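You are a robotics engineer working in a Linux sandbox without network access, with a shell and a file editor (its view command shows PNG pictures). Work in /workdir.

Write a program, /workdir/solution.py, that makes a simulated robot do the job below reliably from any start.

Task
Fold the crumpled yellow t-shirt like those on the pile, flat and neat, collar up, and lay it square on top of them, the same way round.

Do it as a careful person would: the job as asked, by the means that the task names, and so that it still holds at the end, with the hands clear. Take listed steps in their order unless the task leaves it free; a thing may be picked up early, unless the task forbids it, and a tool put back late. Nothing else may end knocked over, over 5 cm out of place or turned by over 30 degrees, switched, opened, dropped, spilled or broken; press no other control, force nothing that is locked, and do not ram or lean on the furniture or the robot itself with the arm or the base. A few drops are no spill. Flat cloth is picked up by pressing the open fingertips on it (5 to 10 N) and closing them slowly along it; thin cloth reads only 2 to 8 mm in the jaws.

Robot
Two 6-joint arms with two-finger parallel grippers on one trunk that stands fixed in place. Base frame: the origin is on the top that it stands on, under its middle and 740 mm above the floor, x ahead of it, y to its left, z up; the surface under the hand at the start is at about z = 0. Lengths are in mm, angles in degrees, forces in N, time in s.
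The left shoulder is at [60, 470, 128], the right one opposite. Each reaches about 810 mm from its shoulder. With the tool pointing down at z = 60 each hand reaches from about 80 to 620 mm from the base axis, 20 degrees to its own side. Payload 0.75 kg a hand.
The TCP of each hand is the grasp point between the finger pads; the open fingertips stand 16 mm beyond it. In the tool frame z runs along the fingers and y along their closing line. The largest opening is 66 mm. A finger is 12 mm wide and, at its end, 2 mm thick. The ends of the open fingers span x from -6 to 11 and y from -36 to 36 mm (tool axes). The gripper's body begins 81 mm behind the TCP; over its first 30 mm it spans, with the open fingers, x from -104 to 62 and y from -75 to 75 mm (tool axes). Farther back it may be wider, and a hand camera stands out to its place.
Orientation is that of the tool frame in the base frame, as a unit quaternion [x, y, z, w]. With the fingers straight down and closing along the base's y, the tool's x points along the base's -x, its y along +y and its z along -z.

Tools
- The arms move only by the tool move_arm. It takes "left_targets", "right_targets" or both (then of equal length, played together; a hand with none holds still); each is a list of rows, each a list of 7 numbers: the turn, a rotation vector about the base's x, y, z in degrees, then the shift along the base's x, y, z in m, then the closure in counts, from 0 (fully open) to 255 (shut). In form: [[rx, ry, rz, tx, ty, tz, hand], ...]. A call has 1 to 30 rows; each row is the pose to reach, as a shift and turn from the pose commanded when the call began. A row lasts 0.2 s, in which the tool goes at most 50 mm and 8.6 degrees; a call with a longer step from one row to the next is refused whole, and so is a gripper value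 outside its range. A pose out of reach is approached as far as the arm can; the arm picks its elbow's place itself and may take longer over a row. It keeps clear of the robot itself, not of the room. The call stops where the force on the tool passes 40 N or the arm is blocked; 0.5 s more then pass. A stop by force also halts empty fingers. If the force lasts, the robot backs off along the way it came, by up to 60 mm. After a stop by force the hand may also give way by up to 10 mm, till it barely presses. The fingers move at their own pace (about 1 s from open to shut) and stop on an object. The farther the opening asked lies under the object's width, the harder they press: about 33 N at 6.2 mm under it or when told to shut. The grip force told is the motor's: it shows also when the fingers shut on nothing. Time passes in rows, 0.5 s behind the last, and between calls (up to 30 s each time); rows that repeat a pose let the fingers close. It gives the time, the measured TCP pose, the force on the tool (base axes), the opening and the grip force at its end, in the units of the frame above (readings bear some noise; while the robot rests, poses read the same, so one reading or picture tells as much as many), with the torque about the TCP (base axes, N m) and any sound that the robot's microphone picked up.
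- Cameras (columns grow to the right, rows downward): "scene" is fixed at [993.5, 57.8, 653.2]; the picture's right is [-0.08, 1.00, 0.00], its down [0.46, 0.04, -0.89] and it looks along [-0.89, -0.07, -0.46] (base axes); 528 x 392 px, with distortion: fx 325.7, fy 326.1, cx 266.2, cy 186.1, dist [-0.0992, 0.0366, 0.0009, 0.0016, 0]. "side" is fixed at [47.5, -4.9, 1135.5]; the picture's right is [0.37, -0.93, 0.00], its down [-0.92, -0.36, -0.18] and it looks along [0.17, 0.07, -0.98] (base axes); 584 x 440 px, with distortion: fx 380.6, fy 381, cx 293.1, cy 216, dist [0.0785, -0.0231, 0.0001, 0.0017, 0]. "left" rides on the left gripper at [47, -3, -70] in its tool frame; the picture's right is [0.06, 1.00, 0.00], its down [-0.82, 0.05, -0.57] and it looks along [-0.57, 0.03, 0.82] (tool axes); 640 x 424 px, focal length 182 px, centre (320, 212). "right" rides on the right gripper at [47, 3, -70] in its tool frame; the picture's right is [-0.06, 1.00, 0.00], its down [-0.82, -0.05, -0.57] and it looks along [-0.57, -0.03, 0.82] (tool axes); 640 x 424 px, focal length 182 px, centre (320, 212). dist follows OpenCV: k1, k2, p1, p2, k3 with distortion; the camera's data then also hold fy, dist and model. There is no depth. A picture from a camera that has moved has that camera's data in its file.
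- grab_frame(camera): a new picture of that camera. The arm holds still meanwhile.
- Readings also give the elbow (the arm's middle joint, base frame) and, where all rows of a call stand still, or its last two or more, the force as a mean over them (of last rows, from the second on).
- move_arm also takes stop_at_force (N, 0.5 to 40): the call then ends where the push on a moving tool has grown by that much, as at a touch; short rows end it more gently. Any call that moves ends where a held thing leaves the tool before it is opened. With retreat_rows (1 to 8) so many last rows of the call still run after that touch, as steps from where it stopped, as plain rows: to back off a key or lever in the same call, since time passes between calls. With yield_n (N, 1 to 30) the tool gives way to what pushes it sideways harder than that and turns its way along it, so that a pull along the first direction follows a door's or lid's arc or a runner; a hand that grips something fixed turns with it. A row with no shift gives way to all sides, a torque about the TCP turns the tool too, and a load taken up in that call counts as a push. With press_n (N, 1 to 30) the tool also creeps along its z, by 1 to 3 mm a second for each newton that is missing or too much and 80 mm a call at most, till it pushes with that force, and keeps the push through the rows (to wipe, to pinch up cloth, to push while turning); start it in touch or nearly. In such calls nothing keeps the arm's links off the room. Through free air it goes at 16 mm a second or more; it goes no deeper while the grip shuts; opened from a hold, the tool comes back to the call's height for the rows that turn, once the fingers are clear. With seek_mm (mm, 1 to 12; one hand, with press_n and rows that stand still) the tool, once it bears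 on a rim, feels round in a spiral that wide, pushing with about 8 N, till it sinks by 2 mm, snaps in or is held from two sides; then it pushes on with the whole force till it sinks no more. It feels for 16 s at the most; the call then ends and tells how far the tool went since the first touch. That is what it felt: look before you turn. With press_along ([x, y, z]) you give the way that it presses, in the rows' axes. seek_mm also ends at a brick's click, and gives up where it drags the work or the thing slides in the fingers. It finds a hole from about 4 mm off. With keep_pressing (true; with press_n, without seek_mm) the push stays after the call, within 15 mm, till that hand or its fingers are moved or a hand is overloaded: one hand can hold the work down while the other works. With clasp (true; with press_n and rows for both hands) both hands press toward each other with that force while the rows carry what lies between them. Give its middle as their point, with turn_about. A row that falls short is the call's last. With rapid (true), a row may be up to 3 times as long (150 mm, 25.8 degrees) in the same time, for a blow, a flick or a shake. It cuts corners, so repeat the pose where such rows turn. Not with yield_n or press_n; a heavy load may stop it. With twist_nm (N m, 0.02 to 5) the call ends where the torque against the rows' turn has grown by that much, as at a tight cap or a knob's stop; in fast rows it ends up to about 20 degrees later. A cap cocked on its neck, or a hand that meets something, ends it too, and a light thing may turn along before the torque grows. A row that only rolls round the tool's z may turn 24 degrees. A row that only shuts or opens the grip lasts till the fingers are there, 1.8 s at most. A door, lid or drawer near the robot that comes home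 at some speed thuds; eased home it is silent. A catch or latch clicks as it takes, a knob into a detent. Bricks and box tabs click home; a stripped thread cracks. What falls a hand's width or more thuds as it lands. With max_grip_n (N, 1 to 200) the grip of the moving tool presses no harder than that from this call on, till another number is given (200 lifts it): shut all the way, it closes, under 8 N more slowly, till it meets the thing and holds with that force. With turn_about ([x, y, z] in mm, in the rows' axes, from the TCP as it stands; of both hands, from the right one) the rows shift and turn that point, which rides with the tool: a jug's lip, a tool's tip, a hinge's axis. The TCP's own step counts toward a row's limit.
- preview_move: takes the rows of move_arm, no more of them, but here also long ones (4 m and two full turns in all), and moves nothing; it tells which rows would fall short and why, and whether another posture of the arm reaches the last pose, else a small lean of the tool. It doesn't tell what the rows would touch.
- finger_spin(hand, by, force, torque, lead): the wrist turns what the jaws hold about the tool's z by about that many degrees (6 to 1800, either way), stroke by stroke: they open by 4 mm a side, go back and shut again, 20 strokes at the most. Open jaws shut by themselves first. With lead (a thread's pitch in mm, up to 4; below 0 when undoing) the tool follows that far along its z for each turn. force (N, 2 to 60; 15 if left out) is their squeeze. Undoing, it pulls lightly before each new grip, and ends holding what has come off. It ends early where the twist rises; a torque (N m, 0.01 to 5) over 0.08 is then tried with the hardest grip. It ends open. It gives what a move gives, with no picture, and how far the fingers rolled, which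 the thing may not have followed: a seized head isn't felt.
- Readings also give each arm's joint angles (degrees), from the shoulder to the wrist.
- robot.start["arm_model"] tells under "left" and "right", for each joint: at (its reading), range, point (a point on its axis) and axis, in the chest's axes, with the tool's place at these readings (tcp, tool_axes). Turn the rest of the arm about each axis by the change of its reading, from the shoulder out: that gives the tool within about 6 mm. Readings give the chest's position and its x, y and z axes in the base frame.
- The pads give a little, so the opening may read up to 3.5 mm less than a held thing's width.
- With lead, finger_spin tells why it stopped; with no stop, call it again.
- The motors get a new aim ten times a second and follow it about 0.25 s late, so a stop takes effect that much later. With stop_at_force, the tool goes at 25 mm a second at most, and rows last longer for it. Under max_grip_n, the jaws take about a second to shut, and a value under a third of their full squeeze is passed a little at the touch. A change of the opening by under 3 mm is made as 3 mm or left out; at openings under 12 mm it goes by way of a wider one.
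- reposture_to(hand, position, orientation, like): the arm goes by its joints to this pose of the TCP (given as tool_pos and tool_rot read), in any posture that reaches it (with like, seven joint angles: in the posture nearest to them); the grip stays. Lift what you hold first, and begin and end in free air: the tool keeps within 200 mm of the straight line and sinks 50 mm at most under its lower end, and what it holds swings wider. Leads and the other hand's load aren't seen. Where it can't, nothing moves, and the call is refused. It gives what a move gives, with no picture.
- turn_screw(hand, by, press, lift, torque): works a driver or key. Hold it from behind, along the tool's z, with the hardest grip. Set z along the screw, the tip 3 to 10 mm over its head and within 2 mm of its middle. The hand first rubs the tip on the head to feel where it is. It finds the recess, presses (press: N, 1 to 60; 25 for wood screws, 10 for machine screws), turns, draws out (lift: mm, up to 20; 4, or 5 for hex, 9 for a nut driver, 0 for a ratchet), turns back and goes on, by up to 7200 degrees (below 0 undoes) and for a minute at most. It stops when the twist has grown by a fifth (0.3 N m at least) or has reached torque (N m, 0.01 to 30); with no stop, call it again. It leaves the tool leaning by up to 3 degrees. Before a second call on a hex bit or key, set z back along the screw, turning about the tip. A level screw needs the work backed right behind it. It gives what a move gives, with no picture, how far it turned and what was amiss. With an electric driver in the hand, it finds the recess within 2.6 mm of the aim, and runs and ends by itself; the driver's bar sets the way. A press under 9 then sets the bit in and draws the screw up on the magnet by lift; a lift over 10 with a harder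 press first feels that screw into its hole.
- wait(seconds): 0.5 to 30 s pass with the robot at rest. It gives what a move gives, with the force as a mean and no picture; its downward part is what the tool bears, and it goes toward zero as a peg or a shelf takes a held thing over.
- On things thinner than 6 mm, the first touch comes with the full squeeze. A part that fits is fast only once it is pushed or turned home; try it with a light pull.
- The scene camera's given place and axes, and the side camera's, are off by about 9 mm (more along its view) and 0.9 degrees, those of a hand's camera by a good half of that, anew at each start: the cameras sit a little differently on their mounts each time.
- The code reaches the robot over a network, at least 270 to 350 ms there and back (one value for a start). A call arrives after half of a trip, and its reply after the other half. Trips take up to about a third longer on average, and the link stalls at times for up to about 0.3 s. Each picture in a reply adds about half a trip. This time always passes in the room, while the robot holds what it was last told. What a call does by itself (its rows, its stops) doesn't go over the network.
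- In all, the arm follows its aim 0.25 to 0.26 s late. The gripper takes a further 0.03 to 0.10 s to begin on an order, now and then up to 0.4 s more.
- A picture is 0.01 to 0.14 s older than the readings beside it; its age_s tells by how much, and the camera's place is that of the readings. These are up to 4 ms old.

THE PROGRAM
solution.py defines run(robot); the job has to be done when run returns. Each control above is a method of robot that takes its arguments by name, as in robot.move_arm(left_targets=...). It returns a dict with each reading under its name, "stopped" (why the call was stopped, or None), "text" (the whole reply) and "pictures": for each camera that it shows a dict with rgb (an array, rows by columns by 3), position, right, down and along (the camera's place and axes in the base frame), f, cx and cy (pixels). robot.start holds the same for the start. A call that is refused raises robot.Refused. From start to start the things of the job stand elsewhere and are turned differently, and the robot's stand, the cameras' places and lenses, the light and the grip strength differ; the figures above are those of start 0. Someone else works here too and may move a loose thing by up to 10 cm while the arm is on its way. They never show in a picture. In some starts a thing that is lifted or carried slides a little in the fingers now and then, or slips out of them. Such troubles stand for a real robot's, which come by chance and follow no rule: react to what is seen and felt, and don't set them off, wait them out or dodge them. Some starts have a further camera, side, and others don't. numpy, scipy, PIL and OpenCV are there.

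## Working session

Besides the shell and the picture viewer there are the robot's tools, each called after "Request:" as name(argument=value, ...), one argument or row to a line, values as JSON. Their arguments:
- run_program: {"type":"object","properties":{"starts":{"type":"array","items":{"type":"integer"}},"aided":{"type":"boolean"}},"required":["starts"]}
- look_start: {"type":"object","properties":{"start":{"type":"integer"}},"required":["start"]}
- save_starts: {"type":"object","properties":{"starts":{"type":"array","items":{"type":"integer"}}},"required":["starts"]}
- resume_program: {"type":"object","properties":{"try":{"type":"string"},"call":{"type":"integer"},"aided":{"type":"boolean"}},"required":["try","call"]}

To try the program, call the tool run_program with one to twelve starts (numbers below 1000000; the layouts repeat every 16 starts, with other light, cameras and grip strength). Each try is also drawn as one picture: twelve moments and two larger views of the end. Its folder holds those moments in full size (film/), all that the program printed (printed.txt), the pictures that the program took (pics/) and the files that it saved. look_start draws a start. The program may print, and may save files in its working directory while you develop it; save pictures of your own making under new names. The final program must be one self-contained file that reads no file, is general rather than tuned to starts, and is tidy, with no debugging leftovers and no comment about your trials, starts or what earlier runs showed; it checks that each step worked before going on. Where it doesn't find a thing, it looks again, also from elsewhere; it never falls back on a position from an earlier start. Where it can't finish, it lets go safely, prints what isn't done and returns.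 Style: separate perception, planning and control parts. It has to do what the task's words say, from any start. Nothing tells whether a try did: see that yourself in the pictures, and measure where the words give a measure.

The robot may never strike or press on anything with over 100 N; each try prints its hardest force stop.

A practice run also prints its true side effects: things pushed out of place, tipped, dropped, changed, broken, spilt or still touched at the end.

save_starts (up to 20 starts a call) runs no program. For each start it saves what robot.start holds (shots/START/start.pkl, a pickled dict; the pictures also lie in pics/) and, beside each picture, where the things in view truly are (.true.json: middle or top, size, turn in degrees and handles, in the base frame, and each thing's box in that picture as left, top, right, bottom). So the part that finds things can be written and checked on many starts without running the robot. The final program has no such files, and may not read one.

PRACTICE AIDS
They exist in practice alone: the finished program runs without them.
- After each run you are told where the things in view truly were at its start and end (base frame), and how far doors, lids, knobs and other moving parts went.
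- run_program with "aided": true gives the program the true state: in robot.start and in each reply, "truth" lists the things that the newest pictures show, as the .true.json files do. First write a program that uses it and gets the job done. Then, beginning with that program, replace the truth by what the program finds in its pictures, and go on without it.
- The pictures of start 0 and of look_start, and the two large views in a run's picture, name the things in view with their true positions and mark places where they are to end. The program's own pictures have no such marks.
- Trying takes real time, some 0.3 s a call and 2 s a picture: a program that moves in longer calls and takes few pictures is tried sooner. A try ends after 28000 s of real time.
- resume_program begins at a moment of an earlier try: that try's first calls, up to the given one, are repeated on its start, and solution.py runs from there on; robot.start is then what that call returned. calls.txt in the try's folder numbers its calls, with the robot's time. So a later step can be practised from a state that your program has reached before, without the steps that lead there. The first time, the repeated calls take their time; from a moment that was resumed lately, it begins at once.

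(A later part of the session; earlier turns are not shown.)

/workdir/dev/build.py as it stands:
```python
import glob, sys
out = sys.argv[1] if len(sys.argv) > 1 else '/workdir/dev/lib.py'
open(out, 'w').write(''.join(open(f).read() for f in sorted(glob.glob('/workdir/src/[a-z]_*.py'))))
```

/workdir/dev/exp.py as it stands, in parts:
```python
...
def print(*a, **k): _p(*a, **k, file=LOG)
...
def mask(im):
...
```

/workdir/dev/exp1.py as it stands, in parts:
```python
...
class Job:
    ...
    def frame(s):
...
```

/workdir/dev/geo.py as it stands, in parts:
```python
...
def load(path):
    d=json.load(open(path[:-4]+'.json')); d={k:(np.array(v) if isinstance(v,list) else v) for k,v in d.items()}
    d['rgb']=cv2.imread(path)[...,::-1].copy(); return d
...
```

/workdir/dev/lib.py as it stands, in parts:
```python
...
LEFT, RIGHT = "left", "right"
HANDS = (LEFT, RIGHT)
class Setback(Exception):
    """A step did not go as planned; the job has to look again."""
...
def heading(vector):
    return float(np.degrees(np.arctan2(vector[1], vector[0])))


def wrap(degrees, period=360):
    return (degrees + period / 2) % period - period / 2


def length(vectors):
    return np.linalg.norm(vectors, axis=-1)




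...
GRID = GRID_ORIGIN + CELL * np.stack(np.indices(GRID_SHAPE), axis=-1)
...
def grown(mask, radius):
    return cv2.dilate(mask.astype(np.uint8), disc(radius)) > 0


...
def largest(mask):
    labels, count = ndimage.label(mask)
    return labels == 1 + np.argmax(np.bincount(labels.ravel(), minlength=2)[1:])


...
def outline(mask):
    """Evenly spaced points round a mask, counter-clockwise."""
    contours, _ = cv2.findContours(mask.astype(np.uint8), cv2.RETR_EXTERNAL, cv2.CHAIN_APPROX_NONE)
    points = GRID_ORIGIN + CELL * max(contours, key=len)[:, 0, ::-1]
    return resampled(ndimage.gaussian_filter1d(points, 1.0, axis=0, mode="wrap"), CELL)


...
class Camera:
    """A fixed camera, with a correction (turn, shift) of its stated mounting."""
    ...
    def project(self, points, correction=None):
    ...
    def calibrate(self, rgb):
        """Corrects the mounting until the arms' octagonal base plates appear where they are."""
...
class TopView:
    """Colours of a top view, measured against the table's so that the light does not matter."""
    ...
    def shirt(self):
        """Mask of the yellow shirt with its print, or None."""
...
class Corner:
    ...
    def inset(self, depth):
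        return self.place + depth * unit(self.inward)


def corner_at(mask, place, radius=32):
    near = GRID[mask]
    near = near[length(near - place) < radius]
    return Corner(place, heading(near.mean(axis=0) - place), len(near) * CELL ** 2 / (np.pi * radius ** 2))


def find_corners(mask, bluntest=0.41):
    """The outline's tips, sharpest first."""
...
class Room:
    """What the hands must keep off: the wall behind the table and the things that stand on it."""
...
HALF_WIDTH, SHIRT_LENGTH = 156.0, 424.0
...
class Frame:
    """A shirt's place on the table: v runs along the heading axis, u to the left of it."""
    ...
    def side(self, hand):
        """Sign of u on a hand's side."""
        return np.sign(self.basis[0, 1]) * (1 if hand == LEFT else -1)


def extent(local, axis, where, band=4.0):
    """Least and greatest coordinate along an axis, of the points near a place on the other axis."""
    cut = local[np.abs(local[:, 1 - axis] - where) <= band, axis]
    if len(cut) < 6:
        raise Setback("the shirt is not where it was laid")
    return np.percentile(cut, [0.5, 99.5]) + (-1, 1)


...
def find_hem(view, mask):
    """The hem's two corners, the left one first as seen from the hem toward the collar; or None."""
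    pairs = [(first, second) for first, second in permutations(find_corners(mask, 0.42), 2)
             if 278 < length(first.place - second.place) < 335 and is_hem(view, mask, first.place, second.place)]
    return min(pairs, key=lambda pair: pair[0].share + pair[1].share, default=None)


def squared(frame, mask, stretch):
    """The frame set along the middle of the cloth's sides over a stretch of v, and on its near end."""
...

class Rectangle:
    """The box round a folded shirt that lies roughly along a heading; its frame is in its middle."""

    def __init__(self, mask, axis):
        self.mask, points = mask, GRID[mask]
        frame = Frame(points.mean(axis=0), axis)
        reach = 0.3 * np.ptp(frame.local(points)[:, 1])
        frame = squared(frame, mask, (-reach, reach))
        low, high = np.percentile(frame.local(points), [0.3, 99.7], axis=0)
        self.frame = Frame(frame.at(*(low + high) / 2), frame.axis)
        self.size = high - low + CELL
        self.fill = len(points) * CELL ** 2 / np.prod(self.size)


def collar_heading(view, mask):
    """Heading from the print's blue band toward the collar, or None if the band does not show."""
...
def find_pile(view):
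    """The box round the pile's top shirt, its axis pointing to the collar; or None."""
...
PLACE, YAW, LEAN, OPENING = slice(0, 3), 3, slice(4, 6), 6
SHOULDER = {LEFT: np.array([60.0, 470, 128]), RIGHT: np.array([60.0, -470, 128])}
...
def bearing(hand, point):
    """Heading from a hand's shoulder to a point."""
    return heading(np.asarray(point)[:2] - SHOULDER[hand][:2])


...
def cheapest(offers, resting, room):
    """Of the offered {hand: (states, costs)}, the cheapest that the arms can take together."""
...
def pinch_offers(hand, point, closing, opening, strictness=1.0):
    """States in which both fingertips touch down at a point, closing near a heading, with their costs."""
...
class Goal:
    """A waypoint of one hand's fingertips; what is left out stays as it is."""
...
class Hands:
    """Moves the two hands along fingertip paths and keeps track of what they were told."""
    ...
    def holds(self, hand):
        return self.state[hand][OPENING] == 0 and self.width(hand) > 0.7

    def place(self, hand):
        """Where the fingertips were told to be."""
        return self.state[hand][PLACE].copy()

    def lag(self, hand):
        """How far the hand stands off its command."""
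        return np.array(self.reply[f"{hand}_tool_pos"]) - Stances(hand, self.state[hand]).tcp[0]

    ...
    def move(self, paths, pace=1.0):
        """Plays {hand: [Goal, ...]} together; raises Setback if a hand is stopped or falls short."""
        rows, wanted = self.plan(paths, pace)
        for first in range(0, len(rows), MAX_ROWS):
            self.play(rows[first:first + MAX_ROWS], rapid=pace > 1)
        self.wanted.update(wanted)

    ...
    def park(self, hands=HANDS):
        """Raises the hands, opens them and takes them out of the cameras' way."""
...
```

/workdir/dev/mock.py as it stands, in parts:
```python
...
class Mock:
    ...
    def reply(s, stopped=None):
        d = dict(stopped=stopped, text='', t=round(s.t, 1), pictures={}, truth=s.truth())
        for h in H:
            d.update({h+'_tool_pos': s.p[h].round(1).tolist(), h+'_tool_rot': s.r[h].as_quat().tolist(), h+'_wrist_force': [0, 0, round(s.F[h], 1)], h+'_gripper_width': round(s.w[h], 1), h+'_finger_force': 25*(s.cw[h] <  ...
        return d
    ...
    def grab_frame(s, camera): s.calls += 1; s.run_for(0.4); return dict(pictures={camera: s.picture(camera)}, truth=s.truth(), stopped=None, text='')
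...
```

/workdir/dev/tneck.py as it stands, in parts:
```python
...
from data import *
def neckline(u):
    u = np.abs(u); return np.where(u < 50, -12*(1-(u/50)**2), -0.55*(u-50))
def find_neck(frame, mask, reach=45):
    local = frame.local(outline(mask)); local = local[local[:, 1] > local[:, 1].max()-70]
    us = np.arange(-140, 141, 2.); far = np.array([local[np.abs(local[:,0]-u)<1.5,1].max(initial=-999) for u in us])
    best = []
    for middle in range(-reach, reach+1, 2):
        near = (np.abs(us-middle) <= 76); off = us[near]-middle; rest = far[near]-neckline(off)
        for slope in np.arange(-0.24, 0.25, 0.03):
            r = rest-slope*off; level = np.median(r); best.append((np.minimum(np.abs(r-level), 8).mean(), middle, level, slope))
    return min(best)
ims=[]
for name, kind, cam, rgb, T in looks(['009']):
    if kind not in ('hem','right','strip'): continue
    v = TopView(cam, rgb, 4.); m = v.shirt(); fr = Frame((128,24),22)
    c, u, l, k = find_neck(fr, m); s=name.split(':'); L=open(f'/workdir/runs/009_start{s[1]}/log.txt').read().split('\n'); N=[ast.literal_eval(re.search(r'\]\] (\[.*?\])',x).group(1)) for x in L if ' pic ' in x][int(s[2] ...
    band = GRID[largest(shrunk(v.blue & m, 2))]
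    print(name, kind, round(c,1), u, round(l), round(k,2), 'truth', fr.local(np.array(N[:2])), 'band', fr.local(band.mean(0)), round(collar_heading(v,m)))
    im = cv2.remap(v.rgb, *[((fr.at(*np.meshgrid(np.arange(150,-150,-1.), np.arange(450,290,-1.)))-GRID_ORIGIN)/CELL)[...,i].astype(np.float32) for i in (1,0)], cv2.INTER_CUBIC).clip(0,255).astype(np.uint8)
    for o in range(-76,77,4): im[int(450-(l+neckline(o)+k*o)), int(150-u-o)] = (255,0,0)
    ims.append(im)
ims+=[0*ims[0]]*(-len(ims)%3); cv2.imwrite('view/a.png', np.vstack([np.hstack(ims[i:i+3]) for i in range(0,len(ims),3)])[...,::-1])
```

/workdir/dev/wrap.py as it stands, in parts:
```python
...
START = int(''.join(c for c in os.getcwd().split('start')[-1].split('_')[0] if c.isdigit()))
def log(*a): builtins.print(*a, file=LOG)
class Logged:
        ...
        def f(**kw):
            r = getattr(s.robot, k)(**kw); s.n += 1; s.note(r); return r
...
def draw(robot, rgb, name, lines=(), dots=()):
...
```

View /workdir/view/a.png

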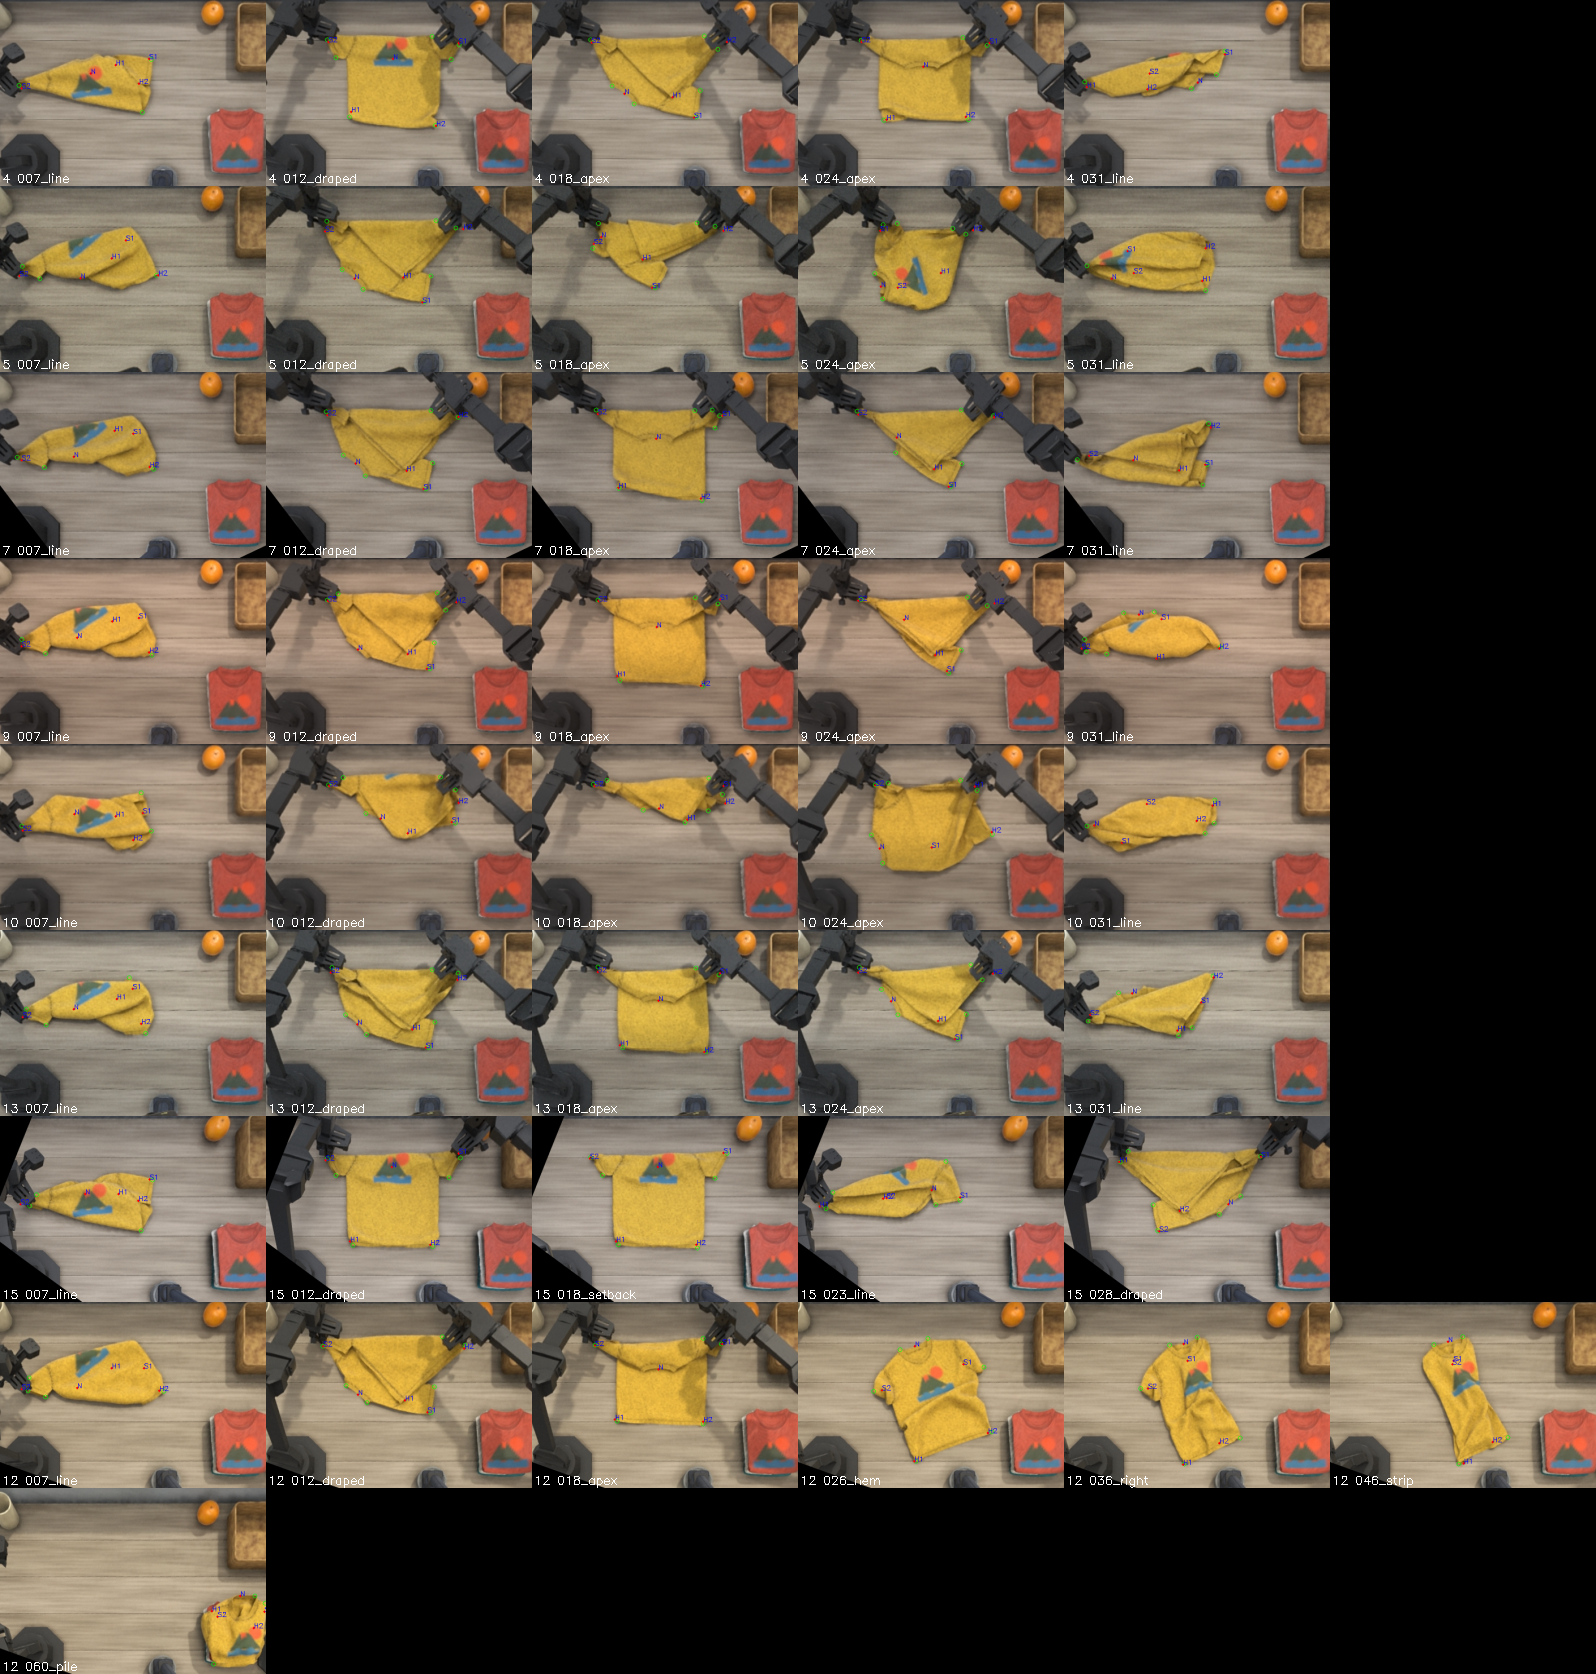

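```bash
cd /workdir; python3 - <<'EOF'
p='src/b_shape.py'; s=open(p).read()
s=s.replace('''class Rectangle:''','''def neckline(u):
    """How far the pattern's top edge lies beyond the collar's two peaks."""
    return np.where(np.abs(u) < 50, 12 * ((u / 50) ** 2 - 1), -0.55 * (np.abs(u) - 50))


def find_neck(frame, mask):
    """A frame midway between the collar's peaks, at the far end of the cloth; or None."""
    local = frame.local(outline(mask))
    places = np.arange(-130.0, 131, 2)
    far = np.array([local[np.abs(local[:, 0] - u) < 1.5, 1].max(initial=-999) for u in places])
    fits = []
    for middle in places[np.abs(places) < 50]:
        near = np.abs(places - middle) <= 72
        for slope in np.linspace(-0.24, 0.24, 17):
            rest = far[near] - neckline(places[near] - middle) - slope * (places[near] - middle)
            fits.append((np.minimum(np.abs(rest - np.median(rest)), 8).mean(), middle, np.median(rest), slope))
    misfit, middle, level, slope = min(fits)
    return Frame(frame.at(middle, level), frame.axis - np.degrees(np.arctan(slope))) if misfit < 3.2 else None


class Rectangle:''')
open(p,'w').write(s)
EOF
python3 dev/build.py
cat > dev/exp5.py <<'EOF'
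import sys; sys.path.insert(0, '/workdir/dev')
from lib import *
from wrap import *
V = START % 12
STRETCH = (0, 8, 16)[V % 3]; TW = (34, 44)[V//3 % 2]; OVER = (10, 0)[V//6]; LEANIN = 25
INSET = (28, 42)[V % 2]; HW = (54, 66)[V//2 % 2]
F = 85.; BED = Frame((128, 24), 22); TMAX = 72; SHOW = Frame((495, 130), 180); EDGE_IN = 20

class Job:
    def __init__(s, robot):
        s.robot = robot; s.hands = Hands(robot); s.camera = None
    def look(s, name, z=4.0):
        p = s.robot.grab_frame(camera='side')['pictures']['side']; s.rgb = p['rgb']
        first = s.camera is None
        if first: s.camera = Camera(p); s.camera.calibrate(p['rgb'])
        s.view = TopView(s.camera, p['rgb'], z); s.mask = s.view.shirt(); s.corners = find_corners(s.mask); s.P = GRID[s.mask]
        if first: s.pile = find_pile(TopView(s.camera, s.rgb, 60.)); s.hands.room = Room(s.view, s.pile)
        draw(s.robot, s.view.rgb, name, [], [c.place for c in s.corners]); log('LOOK', name, 'area', s.mask.sum()*4//100)
    def snap(s, *cams):
        for h in cams: s.robot.grab_frame(camera=h)
    def pinch(s, spec, width=40, strict=1.0, floor=0, rise=30, least=0.7, depth=5):
        H = s.hands
        for attempt in range(2):
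            G = cheapest({h: pinch_offers(h, np.r_[p, floor+25], a, width, strict) for h, (p, a) in spec.items()}, {h: H.state[h] for h in HANDS if h not in spec}, H.room)
            if attempt: H.move({h: [Goal(opening=width), Goal((*g[:2], floor+26), g[YAW], g[LEAN])] for h, g in G.items()})
            else: H.move({h: [Goal((*H.place(h)[:2], max(H.place(h)[2], floor+85))), Goal((*g[:2], floor+85), g[YAW], g[LEAN], width), Goal((*g[:2], floor+22), rows=2)] for h, g in G.items()}, pace=2)
            aim = {h: g[:2]-np.clip(H.lag(h)[:2], -8, 8)*0.8 for h, g in G.items()}
            H.move({h: [Goal((*p, floor-depth), rows=2), Goal(), Goal(opening=0), Goal((*p, floor+rise))] for h, p in aim.items()})
            for h, (p, a) in spec.items(): log('PINCH', h, p, 'dev', round(wrap(G[h][YAW]+90-a, 180)), 'lean', G[h][LEAN], 'width', width, 'depth', depth, 'held', H.width(h), 'at', H.place(h)+H.lag(h))
            spec = {h: v for h, v in spec.items() if H.width(h) < least}
            if not spec: return
            width = min(66, width+10); depth += 6
        if not all(H.holds(h) for h in spec): raise Setback('empty')
    def release(s, hands=HANDS, width=36):
        s.hands.move({h: [Goal(opening=width), Goal(s.hands.place(h)+(0, 0, 55))] for h in hands})
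    def hang_and_lay(s, corner):
        H = s.hands; s.pinch({LEFT: (corner.inset(8), corner.inward+90)}, width=30, depth=3)
        p = H.place(LEFT)[:2]; top = np.array([370, -10, 570])
        H.move({LEFT: [Goal((*(0.6*p+0.4*top[:2]), 280), bearing(LEFT, p), (0, 0)), Goal(top, bearing(LEFT, top))]}, pace=1.6)
        H.move({LEFT: [Goal((370, -15, 510)), Goal((350, 260, 280), -45), Goal((335, 480, 80), -45), Goal((330, 540, 25))]}, pace=1.2)
        if not H.holds(LEFT): raise Setback('lost')
    def drape(s, span, fr, drop, travel, yaws=None, land=14):
        H = s.hands; at = lambda h, v, z, d=span: (*fr.at(fr.side(h)*d/2, v), z)
        mid = (H.place(LEFT)+H.place(RIGHT))[:2]/2; now = heading(H.place(LEFT)-H.place(RIGHT))-90; turn = wrap(fr.axis-now, 180)
        up = Frame((mid+fr.at(0, travel))/2, fr.axis-turn/2)
        yaws = yaws or {h: 0.8*bearing(h, at(h, travel/2, 0)) for h in HANDS}
        H.move({h: [Goal((*up.at(up.side(h)*(span-16)/2, 0), 0.68*(drop+40)), (yaws[h]+H.wanted[h][YAW])/2, (0, 0)), Goal(at(h, travel, drop+40), yaws[h])] for h in HANDS}, pace=1.4)
        log('  stretch', round(span), 'lag', H.lag(LEFT), H.lag(RIGHT), 'lean', H.state[LEFT][LEAN], H.state[RIGHT][LEAN])
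        if not all(H.holds(h) for h in HANDS): raise Setback('lost')
        H.move({h: [Goal(at(h, travel-5, drop)), Goal(at(h, 0.85*travel, 0.85*drop)), Goal(at(h, 0.14*travel, 60)), Goal(at(h, 0, land))] for h in HANDS})
        if not all(H.holds(h) for h in HANDS): raise Setback('lost')
    def sep(s): return length(s.hands.place(LEFT)[:2]-s.hands.place(RIGHT)[:2])
    def rolled_hem(s):
        uv = SHOW.local(s.P)
        try: w = [extent(uv, 0, v) for v in (150, 200, 250)]; e = [extent(uv, 1, np.mean(w)+u)[1] for u in (-100, 0, 100)]
        except Setback: return None
        if all(280 < np.ptp(x) < 335 for x in w) and min(e) > 265 and np.ptp(e) < 45:
            return [corner_at(s.mask, s.P[np.argmax(uv[:, 1]+k*uv[:, 0]-1e3*(uv[:, 1] < 200))]) for k in (-1, 1)]
    def unfold(s):
        H = s.hands; state = 'heap'; s.look('heap'); swaps = 0
        for step in range(9):
            try:
                hem = find_hem(s.view, s.mask) if state != 'line' else None
                if not hem and state == 'draped':
                    hem = s.rolled_hem()
                    if hem: log('ROLLED')
                if s.robot.t > TMAX+10*bool(hem): return False
                if hem:
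                    a, b = sorted(hem, key=lambda c: -c.place[1]); log('ACT hem'); ax = heading(a.place-b.place)
                    held = [h for h in HANDS if H.state[h][OPENING] == 0]
                    if held: s.release(held)
                    s.pinch({LEFT: (a.inset(16), ax), RIGHT: (b.inset(16), ax)}, width=34, strict=0.2)
                    turn = wrap(BED.axis+90-ax); s.frame = BED
                    s.drape(s.sep()-10, Frame(BED.at(0, 4), BED.axis), 405, 362, {h: H.wanted[h][YAW]+turn for h in HANDS}, 8); s.release(); H.park(); s.look('hem')
                    return True
                if state == 'line':
                    hold = H.place(LEFT)[:2]; far = max(s.corners, key=lambda c: length(c.place-hold)); L = length(far.place-hold); log('  line length', L.round())
                    if L > 400:
                        log('ACT both'); s.pinch({RIGHT: (far.inset(12), far.inward+90)}, width=34, depth=3)
                        s.drape(s.sep()+6, SHOW, 315, 345); state = 'draped'; swaps = 0; s.look('draped')
                    else:
                        log('ACT rehang'); s.release([LEFT]); s.hang_and_lay(far); s.look('line')
                elif state == 'draped' and swaps < 2:
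                    A, B = H.place(LEFT)[:2], H.place(RIGHT)[:2]; deep = max(SHOW.local(c.place)[1] for c in s.corners)
                    cands = [(length(c.place-(B if h == LEFT else A)), h, c) for c in s.corners for h in HANDS if SHOW.local(c.place)[1] > max(130, deep-45)]
                    if not cands: raise Setback('no apex')
                    d, h, c = max(cands, key=lambda t: t[0]); log('ACT apex', h, d.round(), c.place, 'deep', round(deep))
                    s.release([h]); s.pinch({h: (c.inset(12), c.inward+90)}, width=34, strict=0.4, depth=3)
                    s.drape(min(s.sep()+4, 480), SHOW, 315, 345); swaps += 1; s.look('apex')
                else:
                    if state == 'draped': s.release(); H.park([RIGHT])
                    c = min(s.corners, key=lambda c: c.share+0.0012*length(c.place-SHOULDER[LEFT][:2])); log('ACT hang', c.place, round(c.share, 2))
                    s.hang_and_lay(c); state = 'line'; s.look('line')
            except Setback as e:
                log('SETBACK', e)
                for h in HANDS:
                    if H.place(h)[2] > 150 and H.holds(h): H.move({h: [Goal((350, 200 if h == LEFT else -50, H.place(h)[2])), Goal((350, 300 if h == LEFT else -50, 120), bearing(h, (350, 100)))]}, pace=1.5)
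                s.release(); H.park(); state = 'heap'; s.look('setback')
        return False
    def tuck(s, side, u, v0):
        H = s.hands; fr = s.frame; uv = fr.local(s.P); lo, hi = extent(uv, 1, side*u); inward = -side*fr.basis[0]
        D = SHIRT_LENGTH+neckline(F)-2*EDGE_IN+STRETCH; log('ACT tuck', side, round(u), lo.round(), hi.round(), 'v0', round(v0), 'D', D.round(), 'pull', (D-(hi-lo-2*EDGE_IN)).round())
        s.pinch({LEFT: (fr.at(side*u, hi-EDGE_IN), fr.axis+90), RIGHT: (fr.at(side*u, lo+EDGE_IN), fr.axis+90)}, width=TW, strict=2, rise=10, least=2.6)
        end = {RIGHT: fr.at(side*u, v0+EDGE_IN), LEFT: fr.at(side*u, v0+EDGE_IN+D)}
        l0 = {h: H.wanted[h][LEAN] for h in HANDS}; at = lambda h, d, z: (*(end[h]+d*inward), z)
        H.move({h: [Goal(at(h, 25, 55)), Goal(at(h, 100, 125)), Goal(at(h, 185, 165))] for h in HANDS}); s.snap('scene')
        log('  taut', *[(fr.basis@H.lag(h)[:2], fr.basis@np.array(H.reply[h+'_wrist_force'][:2]), H.width(h)) for h in HANDS])
        H.move({h: [Goal(at(h, 190, 118)), Goal(at(h, 135, 108)), Goal(at(h, 95, 44), lean=l0[h]+LEANIN*inward/2), Goal(at(h, 36, 38), lean=l0[h]+LEANIN*inward), Goal(at(h, -OVER, 8))] for h in HANDS})
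        log('  laid', *[(fr.local((H.place(h)+H.lag(h))[:2]), fr.basis@H.lag(h)[:2], H.state[h][LEAN], H.width(h)) for h in HANDS])
        s.release(width=26); H.park()
    def fold(s):
        H = s.hands; fr = squared(s.frame, s.mask, (20, 110)); neck = find_neck(s.frame, s.mask); uv = fr.local(s.P)
        mid = fr.at(extent(uv, 0, 20).mean(), 0)
        s.frame = fr = Frame(mid, heading(neck.origin-mid)) if neck else fr; uv = fr.local(s.P)
        log('FLAT', fr.origin, round(fr.axis), 'W', extent(uv, 0, 20), extent(uv, 0, 100), 'L', uv[:, 1].max().round(), 'u', uv[:, 0].min().round(), uv[:, 0].max().round(), 'print', collar_heading(s.view, s.mask), 'neck', neck and round(neck.axis))
        s.tuck(-1, F, 0); s.look('right', 6); uv = fr.local(s.P)
        vs = np.linspace(30, 370, 9); es = [extent(uv, 0, v)[0] for v in vs]; k = np.polyfit(vs, es, 1); log('EDGE', np.array(es), np.array([extent(uv, 0, v)[1] for v in vs]))
        s.frame = fr = Frame(fr.at(k[1]+F+3, 0), fr.axis+np.degrees(np.arctan(k[0]))); neck = find_neck(fr, s.mask); uv = fr.local(s.P); log('  neck', neck and fr.local(neck.origin))
        s.tuck(1, F, extent(uv, 1, -50)[0]); s.look('strip', 8); s.snap('scene')
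        s.frame = fr = squared(fr, s.mask, (40, 370)); uv = fr.local(s.P); neck = find_neck(fr, s.mask); L = fr.local(neck.origin)[1] if neck else np.percentile(uv[:, 1], 99.8)
        log('STRIP', fr.origin, round(fr.axis), *[extent(uv, 0, v) for v in (25, 100, 200, 300, 370)], L.round(), 'neck', neck and fr.local(neck.origin))
        vc = L-224; e = extent(uv, 0, vc); us = {RIGHT: e[0]+INSET, LEFT: e[1]-INSET}; log('ACT half', vc.round(), e)
        s.pinch({h: (fr.at(us[h], vc), fr.axis) for h in HANDS}, width=HW, strict=2, floor=0, rise=15, least=5.2, depth=6)
        pf, top = s.pile.frame, 62; turn = wrap(pf.axis-fr.axis); yaws = {h: H.wanted[h][YAW]+turn for h in HANDS}
        at = lambda f, h, v, z: (*f.at(us[h], v), z)
        H.move({h: [Goal(at(fr, h, vc, 240)), Goal(at(pf, h, 160, top+240), yaws[h])] for h in HANDS}); s.snap('scene')
        H.move({h: [Goal(at(pf, h, 150, top+195)), Goal(at(pf, h, 85, top+180)), Goal(at(pf, h, -92, top+40)), Goal(at(pf, h, -110, top+14))] for h in HANDS})
        log('  laid', *[(pf.local((H.place(h)+H.lag(h))[:2]), H.lag(h), H.state[h][LEAN], H.width(h)) for h in HANDS]); s.snap('scene')
        s.release(width=30); H.park(); s.look('pile', top+20); s.snap('scene')
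        box = Rectangle(s.mask, pf.axis); log('RESULT', pf.local(box.frame.origin), round(box.frame.axis-pf.axis), box.size, round(box.fill, 2))
def run(robot):
    job = Job(Logged(robot)); log('VARIANT stretch', STRETCH, 'over', OVER, 'tw', TW, 'inset', INSET, 'hw', HW)
    try:
        job.hands.park()
        if os.environ.get('FLAT'): job.frame = BED; job.look('flat'); job.fold()
        elif job.unfold(): job.fold()
    except Setback as e: log('END', e); job.look('end')
EOF
(FLAT=1 timeout 500 python3 dev/mock.py 17 dev/exp5.py "flat=(310,100,22,True)" > /tmp/m1.txt 2>&1 &  timeout 560 python3 dev/mock.py 18 dev/exp5.py > /tmp/m2.txt 2>&1; wait); cat /tmp/m1.txt /tmp/m2.txt | cut -c1-200 | tail -20; grep -v '^  #' mock/m_start17/log.txt | cut -c1-200 | sed 's/array//g'; grep -v '^  #' mock/m_start18/log.txt | cut -c1-160 | head -30
```

```text
MOCK overstretch 25
MOCK overstretch 25
MOCK overstretch 26
MOCK overstretch 28
MOCK overstretch 29
MOCK overstretch 31
MOCK overstretch 33
MOCK overstretch 34
MOCK overstretch 33
MOCK overstretch 33
MOCK overstretch 32
MOCK overstretch 32
MOCK overstretch 31
MOCK overstretch 29
MOCK overstretch 28
MOCK overstretch 27
MOCK overstretch 27
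MOCK overstretch 27
MOCK overstretch 27
mock 18 sim 104 real 112
VARIANT stretch 16 over 10 tw 44 inset 42 hw 54
VARIANT stretch 0 over 0 tw 34 inset 28 hw 66
LOOK heap area 379
ACT hang [241. 198.] 0.39
PINCH left [240. 190.] dev 2 lean [-0. -0.] width 30 depth 3 held 4.5 at [240. 190.  30.]
LOOK line area 475
  line length 460.0
ACT both
PINCH right [332.  92.] dev -1 lean [ 1. 16.] width 34 depth 3 held 3.0 at [332.  92.  29.]
  stretch 454 lag [ 1.  1. -1.] [ 1.  1. -1.] lean [ 5. -5.] [0. 5.]
LOOK draped area 851
ACT apex right 403.0 [229.  55.] deep 266
PINCH right [239.  61.] dev 7 lean [0. 0.] width 34 depth 3 held 3.0 at [239.  62.  30.]
  stretch 395 lag [ 1.  0. -1.] [ 0.  0. -1.] lean [ 0. -5.] [ 0. 10.]
LOOK apex area 1045
ROLLED
ACT hem
PINCH left [206. 285.] dev -23 lean [ 0. -0.] width 34 depth 5 held 3.0 at [206. 285.  30.]
PINCH right [209.  -4.] dev 30 lean [0. 0.] width 34 depth 5 held 3.0 at [209.  -4.  30.]
  stretch 279 lag [-0.  0. -0.] [-0. -0. -0.] lean [ 30. -10.] [60. 60.]
LOOK hem area 1419
FLAT [75.  5.] 21 W [-157.  157.] [-156.  157.] L 426.0 u -241.0 230.0 print None neck 20
ACT tuck -1 85 0.0 407.0 v0 0 D 365.0 pull -2.0
PINCH left [467.  64.] dev -6 lean [4. 1.] width 34 depth 5 held 3.5 at [467.  64.  10.]
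PINCH right [124. -67.] dev 6 lean [0. 0.] width 34 depth 5 held 3.0 at [124. -67.  10.]
  taut (array([-0.,  0.]), array([0., 0.]), 3.5) (array([-0.,  0.]), array([0., 0.]), 3.0)
  laid (array([-84., 385.]), array([1., 0.]), array([10.,  9.]), 3.5) (array([-84.,  20.]), array([1., 0.]), array([-9., 23.]), 3.0)
LOOK right area 1125
EDGE [-111. -110. -109. -106. -105. -103. -104. -106. -107.] [147. 148. 149. 150. 151. 187. 214. 218. 149.]
  neck [ 10. 426.]
ACT tuck 1 85 -1.0 410.0 v0 -4 D 365.0 pull -6.0
```

```bash
cd /workdir; grep -v overstretch /tmp/m1.txt | tail; grep -c overstretch /tmp/m1.txt /tmp/m2.txt; grep -v overstretch /tmp/m2.txt | tail -5; cat mock/m_start17/log.txt | tail -3;  grep -v '^  #' mock/m_start18/log.txt | cut -c1-200 | sed 's/array//g' | tail -14
```

```text
    if os.environ.get('FLAT'): job.frame = BED; job.look('flat'); job.fold()
                                                ~~~~~~~~^^^^^^^^
  File "/workdir/dev/exp5.py", line 17, in look
    if first: s.pile = find_pile(TopView(s.camera, s.rgb, 60.)); s.hands.room = Room(s.view, s.pile)
                                                                                ~~~~^^^^^^^^^^^^^^^^
  File "/workdir/dev/lib.py", line 228, in __init__
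    things = table & ~view.wood & ~view.dark & ~grown(view.shirt(), 14) & ~grown(pile.mask, 24)
                                                                                 ^^^^^^^^^
AttributeError: 'NoneType' object has no attribute 'mask'
mock 17 sim 3 real 2
/tmp/m1.txt:0
/tmp/m2.txt:30
mock 18 sim 104 real 112
VARIANT stretch 16 over 10 tw 44 inset 42 hw 54
  #1 t=2.1 real=1 cpu=0.1 | l [302. 540. 236.] F[0 0 0] w66.0 | r [ 302. -538.  236.] F[0 0 0] w66.0 
  #2 pic [[66, 170, 2], [183, -120, 2], [329, 369, 2], [510, -80, 2]] [509.0, 181.0, 2.0] 0 2
  neck [ 10. 426.]
ACT tuck 1 85 -1.0 410.0 v0 -4 D 365.0 pull -6.0
PINCH left [413. 208.] dev -4 lean [0. 0.] width 34 depth 5 held 3.5 at [413. 208.  10.]
PINCH right [68. 70.] dev 1 lean [-4. -2.] width 34 depth 5 held 3.0 at [68. 70. 10.]
  taut (([0., 0.]), ([0., 0.]), 3.5) (([ 0., -0.]), ([0., 0.]), 3.0)
  laid (([ 84., 381.]), ([-1., -0.]), ([  9., -23.]), 3.5) (([84., 16.]), ([-1.,  0.]), ([ -4., -10.]), 3.0)
LOOK strip area 683
STRIP [ 77. -20.] 23 [-79.  81.] [-82.  81.] [-83.  80.] [-82.  83.] [-80.  82.] 426.0 neck [ 10. 426.]
ACT half 202.0 [-84.  80.]
PINCH left [243. 108.] dev -2 lean [ 11. -30.] width 66 depth 6 held 9.0 at [243. 107.  15.]
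PINCH right [285.   8.] dev 0 lean [-12.  30.] width 66 depth 6 held 5.5 at [285.   8.  15.]
  laid (([  52., -110.]), ([ 0., -0.,  0.]), ([-19., -45.]), 9.0) (([ -56., -110.]), ([0., 0., 0.]), ([-12.,  20.]), 5.5)
LOOK pile area 419
RESULT [-14. -22.] 7 [220. 229.] 0.83
```

```bash
cd /workdir; cat > dev/tpile.py <<'EOF'
import sys, glob, pickle; sys.path.insert(0,'/workdir/dev')
from lib import *
np.set_printoptions(precision=0, suppress=True, linewidth=220)
bad=[]; R=[]
for f in sorted(glob.glob('/workdir/shots/*/start.pkl')):
    st=pickle.load(open(f,'rb')); p=st['pictures']['side']; cam=Camera(p); cam.calibrate(p['rgb']); v=TopView(cam,p['rgb'],60.); b=find_pile(v); n=f.split('/')[-2]
    if b is None: bad.append(v.rgb[50:200,100:270].astype(np.uint8)[::-1,::-1]); print(n,'None', (v.blue&grown(largest(v.red),30)).sum()*4)
    else: R.append(np.r_[b.frame.origin,b.frame.axis,b.size])
R=np.array(R); np.set_printoptions(precision=1); print(len(R), R.mean(0), R.std(0), R.min(0), R.max(0))
if bad: cv2.imwrite('/workdir/view/a.png', cv2.resize(np.hstack(bad[:5]),None,fx=1.5,fy=1.5)[...,::-1])
EOF
python3 dev/tpile.py
```

```text
17 None 96
55 [ 132.3 -250.9    1.4  178.9  218.2] [1.3 0.9 1.  0.8 1.1] [ 124.8 -252.5   -0.5  177.7  215.5] [ 134.1 -246.2    8.5  181.9  223.8]
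```

View /workdir/view/a.png

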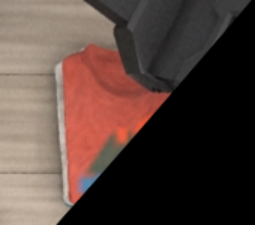

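```bash
cd /workdir; cat > dev/tcover.py <<'EOF'
import sys, glob, pickle; sys.path.insert(0,'/workdir/dev')
from lib import *
np.set_printoptions(precision=0, suppress=True, linewidth=220)
def inside(p, pts):
    u=Camera(p).project(np.array(pts,float)); h,w=p['rgb'].shape[:2]; return np.minimum(np.minimum(u[:,0],w-u[:,0]),np.minimum(u[:,1],h-u[:,1]))
pile=[(x,y,90) for x in (5,265) for y in (-361,-141)]; work=[(40,-120,0),(40,260,0),(560,-130,0),(560,380,0),(330,500,0)]
rows=[]
for f in sorted(glob.glob('/workdir/shots/*/start.pkl'), key=lambda f:int(f.split('/')[-2])):
    st=pickle.load(open(f,'rb')); n=f.split('/')[-2]; P=st['pictures']
    a,b=inside(P['side'],pile).min(),inside(P['side'],work).min(); c,d=inside(P['scene'],pile).min(),inside(P['scene'],work).min()
    rows.append(np.r_[P['scene']['position'],P['scene']['f'],P['side']['position'],P['side']['f']])
    if min(a,b)<8 or min(c,d)<0: print(n,'side',np.array(P['side']['position']),'pile',round(a),'work',round(b),'| scene',np.array(P['scene']['position']),round(P['scene']['f']),'pile',round(c),'work',round(d))
rows=np.array(rows); print(rows.min(0),rows.max(0))
EOF
python3 dev/tcover.py; python3 -c "
import cv2,numpy as np
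a=[cv2.imread(f'/workdir/shots/17/pics/000_{k}.png') for k in ('side','scene','right')]
cv2.imwrite('/workdir/view/a.png',np.hstack([cv2.resize(i,(i.shape[1]*380//i.shape[0],380)) for i in a]))"
```

```text
2 side [   0. -231. 1082.] pile 21 work 41 | scene [1005.   98. 1143.] 493 pile 139 work -22
3 side [  92.  -18. 1113.] pile 55 work 101 | scene [903.  86. 748.] 350 pile 143 work -24
5 side [-106.  -73. 1044.] pile 117 work 68 | scene [754. 389. 676.] 432 pile 150 work -178
7 side [ -65. -274. 1042.] pile -4 work 55 | scene [-538.   54.  743.] 489 pile 56 work 43
8 side [  30. -150. 1092.] pile 66 work 56 | scene [850. 180. 752.] 370 pile 151 work -70
13 side [-181.  -28. 1432.] pile 136 work 91 | scene [974. 165. 655.] 348 pile 145 work -17
14 side [  13.  100. 1067.] pile 45 work 42 | scene [780. 154. 833.] 380 pile 149 work -62
15 side [-75. 308. 899.] pile 2 work 44 | scene [706. 200. 665.] 493 pile -108 work -195
17 side [  8. -87. 868.] pile -120 work 40 | scene [577. 205. 760.] 493 pile -100 work -192
24 side [  45.   24. 1112.] pile 101 work 106 | scene [747.  56. 913.] 360 pile 136 work -33
25 side [ -14. -174. 1088.] pile 34 work 68 | scene [876. 156. 765.] 355 pile 146 work -36
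27 side [ 20. 102. 944.] pile 17 work 47 | scene [887. 596. 928.] 493 pile 102 work -52
32 side [  -6.   16. 1103.] pile 98 work 114 | scene [937. 148. 675.] 353 pile 146 work -33
33 side [ -76. -212. 1094.] pile 19 work 85 | scene [ 945.  154. 1224.] 489 pile 142 work -12
35 side [ -67.  -90. 1072.] pile 101 work 57 | scene [906. 283. 624.] 376 pile 149 work -78
888 side [ -18.  -54. 1423.] pile 117 work 72 | scene [901. 192. 622.] 372 pile 153 work -82
999 side [-182. -109. 1237.] pile -38 work 55 | scene [-121.  622.  814.] 451 pile 70 work 56
12345 side [-111.  -95. 1037.] pile 112 work 60 | scene [ 805. -102.  824.] 375 pile 139 work 0
60005 side [ -58.  104. 1031.] pile 46 work 35 | scene [782. 242. 743.] 396 pile 153 work -132
80007 side [ -86.   37. 1058.] pile 94 work 88 | scene [885. 270. 664.] 371 pile 149 work -84
140013 side [ -47.  -24. 1099.] pile 114 work 85 | scene [954.  41. 707.] 345 pile 142 work -2
150014 side [ -20.  122. 1046.] pile 31 work 25 | scene [830. 246. 720.] 387 pile 150 work -112
160015 side [ -77. -121. 1057.] pile 83 work 57 | scene [764.  19. 871.] 359 pile 137 work -28
900008 side [  38.  -49. 1121.] pile 149 work 82 | scene [566. 566. 793.] 493 pile 70 work -89
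[-594. -815.  622.  326. -228. -274.  868.  381.] [1247.  622. 1555.  493.  102.  308. 1468.  586.]
```

View /workdir/view/a.png

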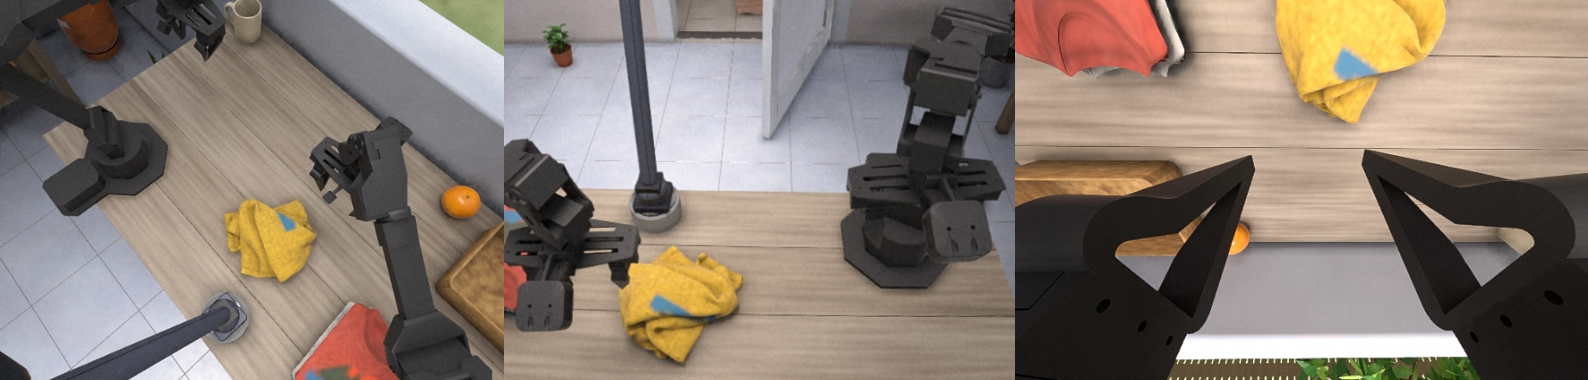

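```bash
cd /workdir; cp dev/exp5.py solution.py
```

```text
(no output)
```

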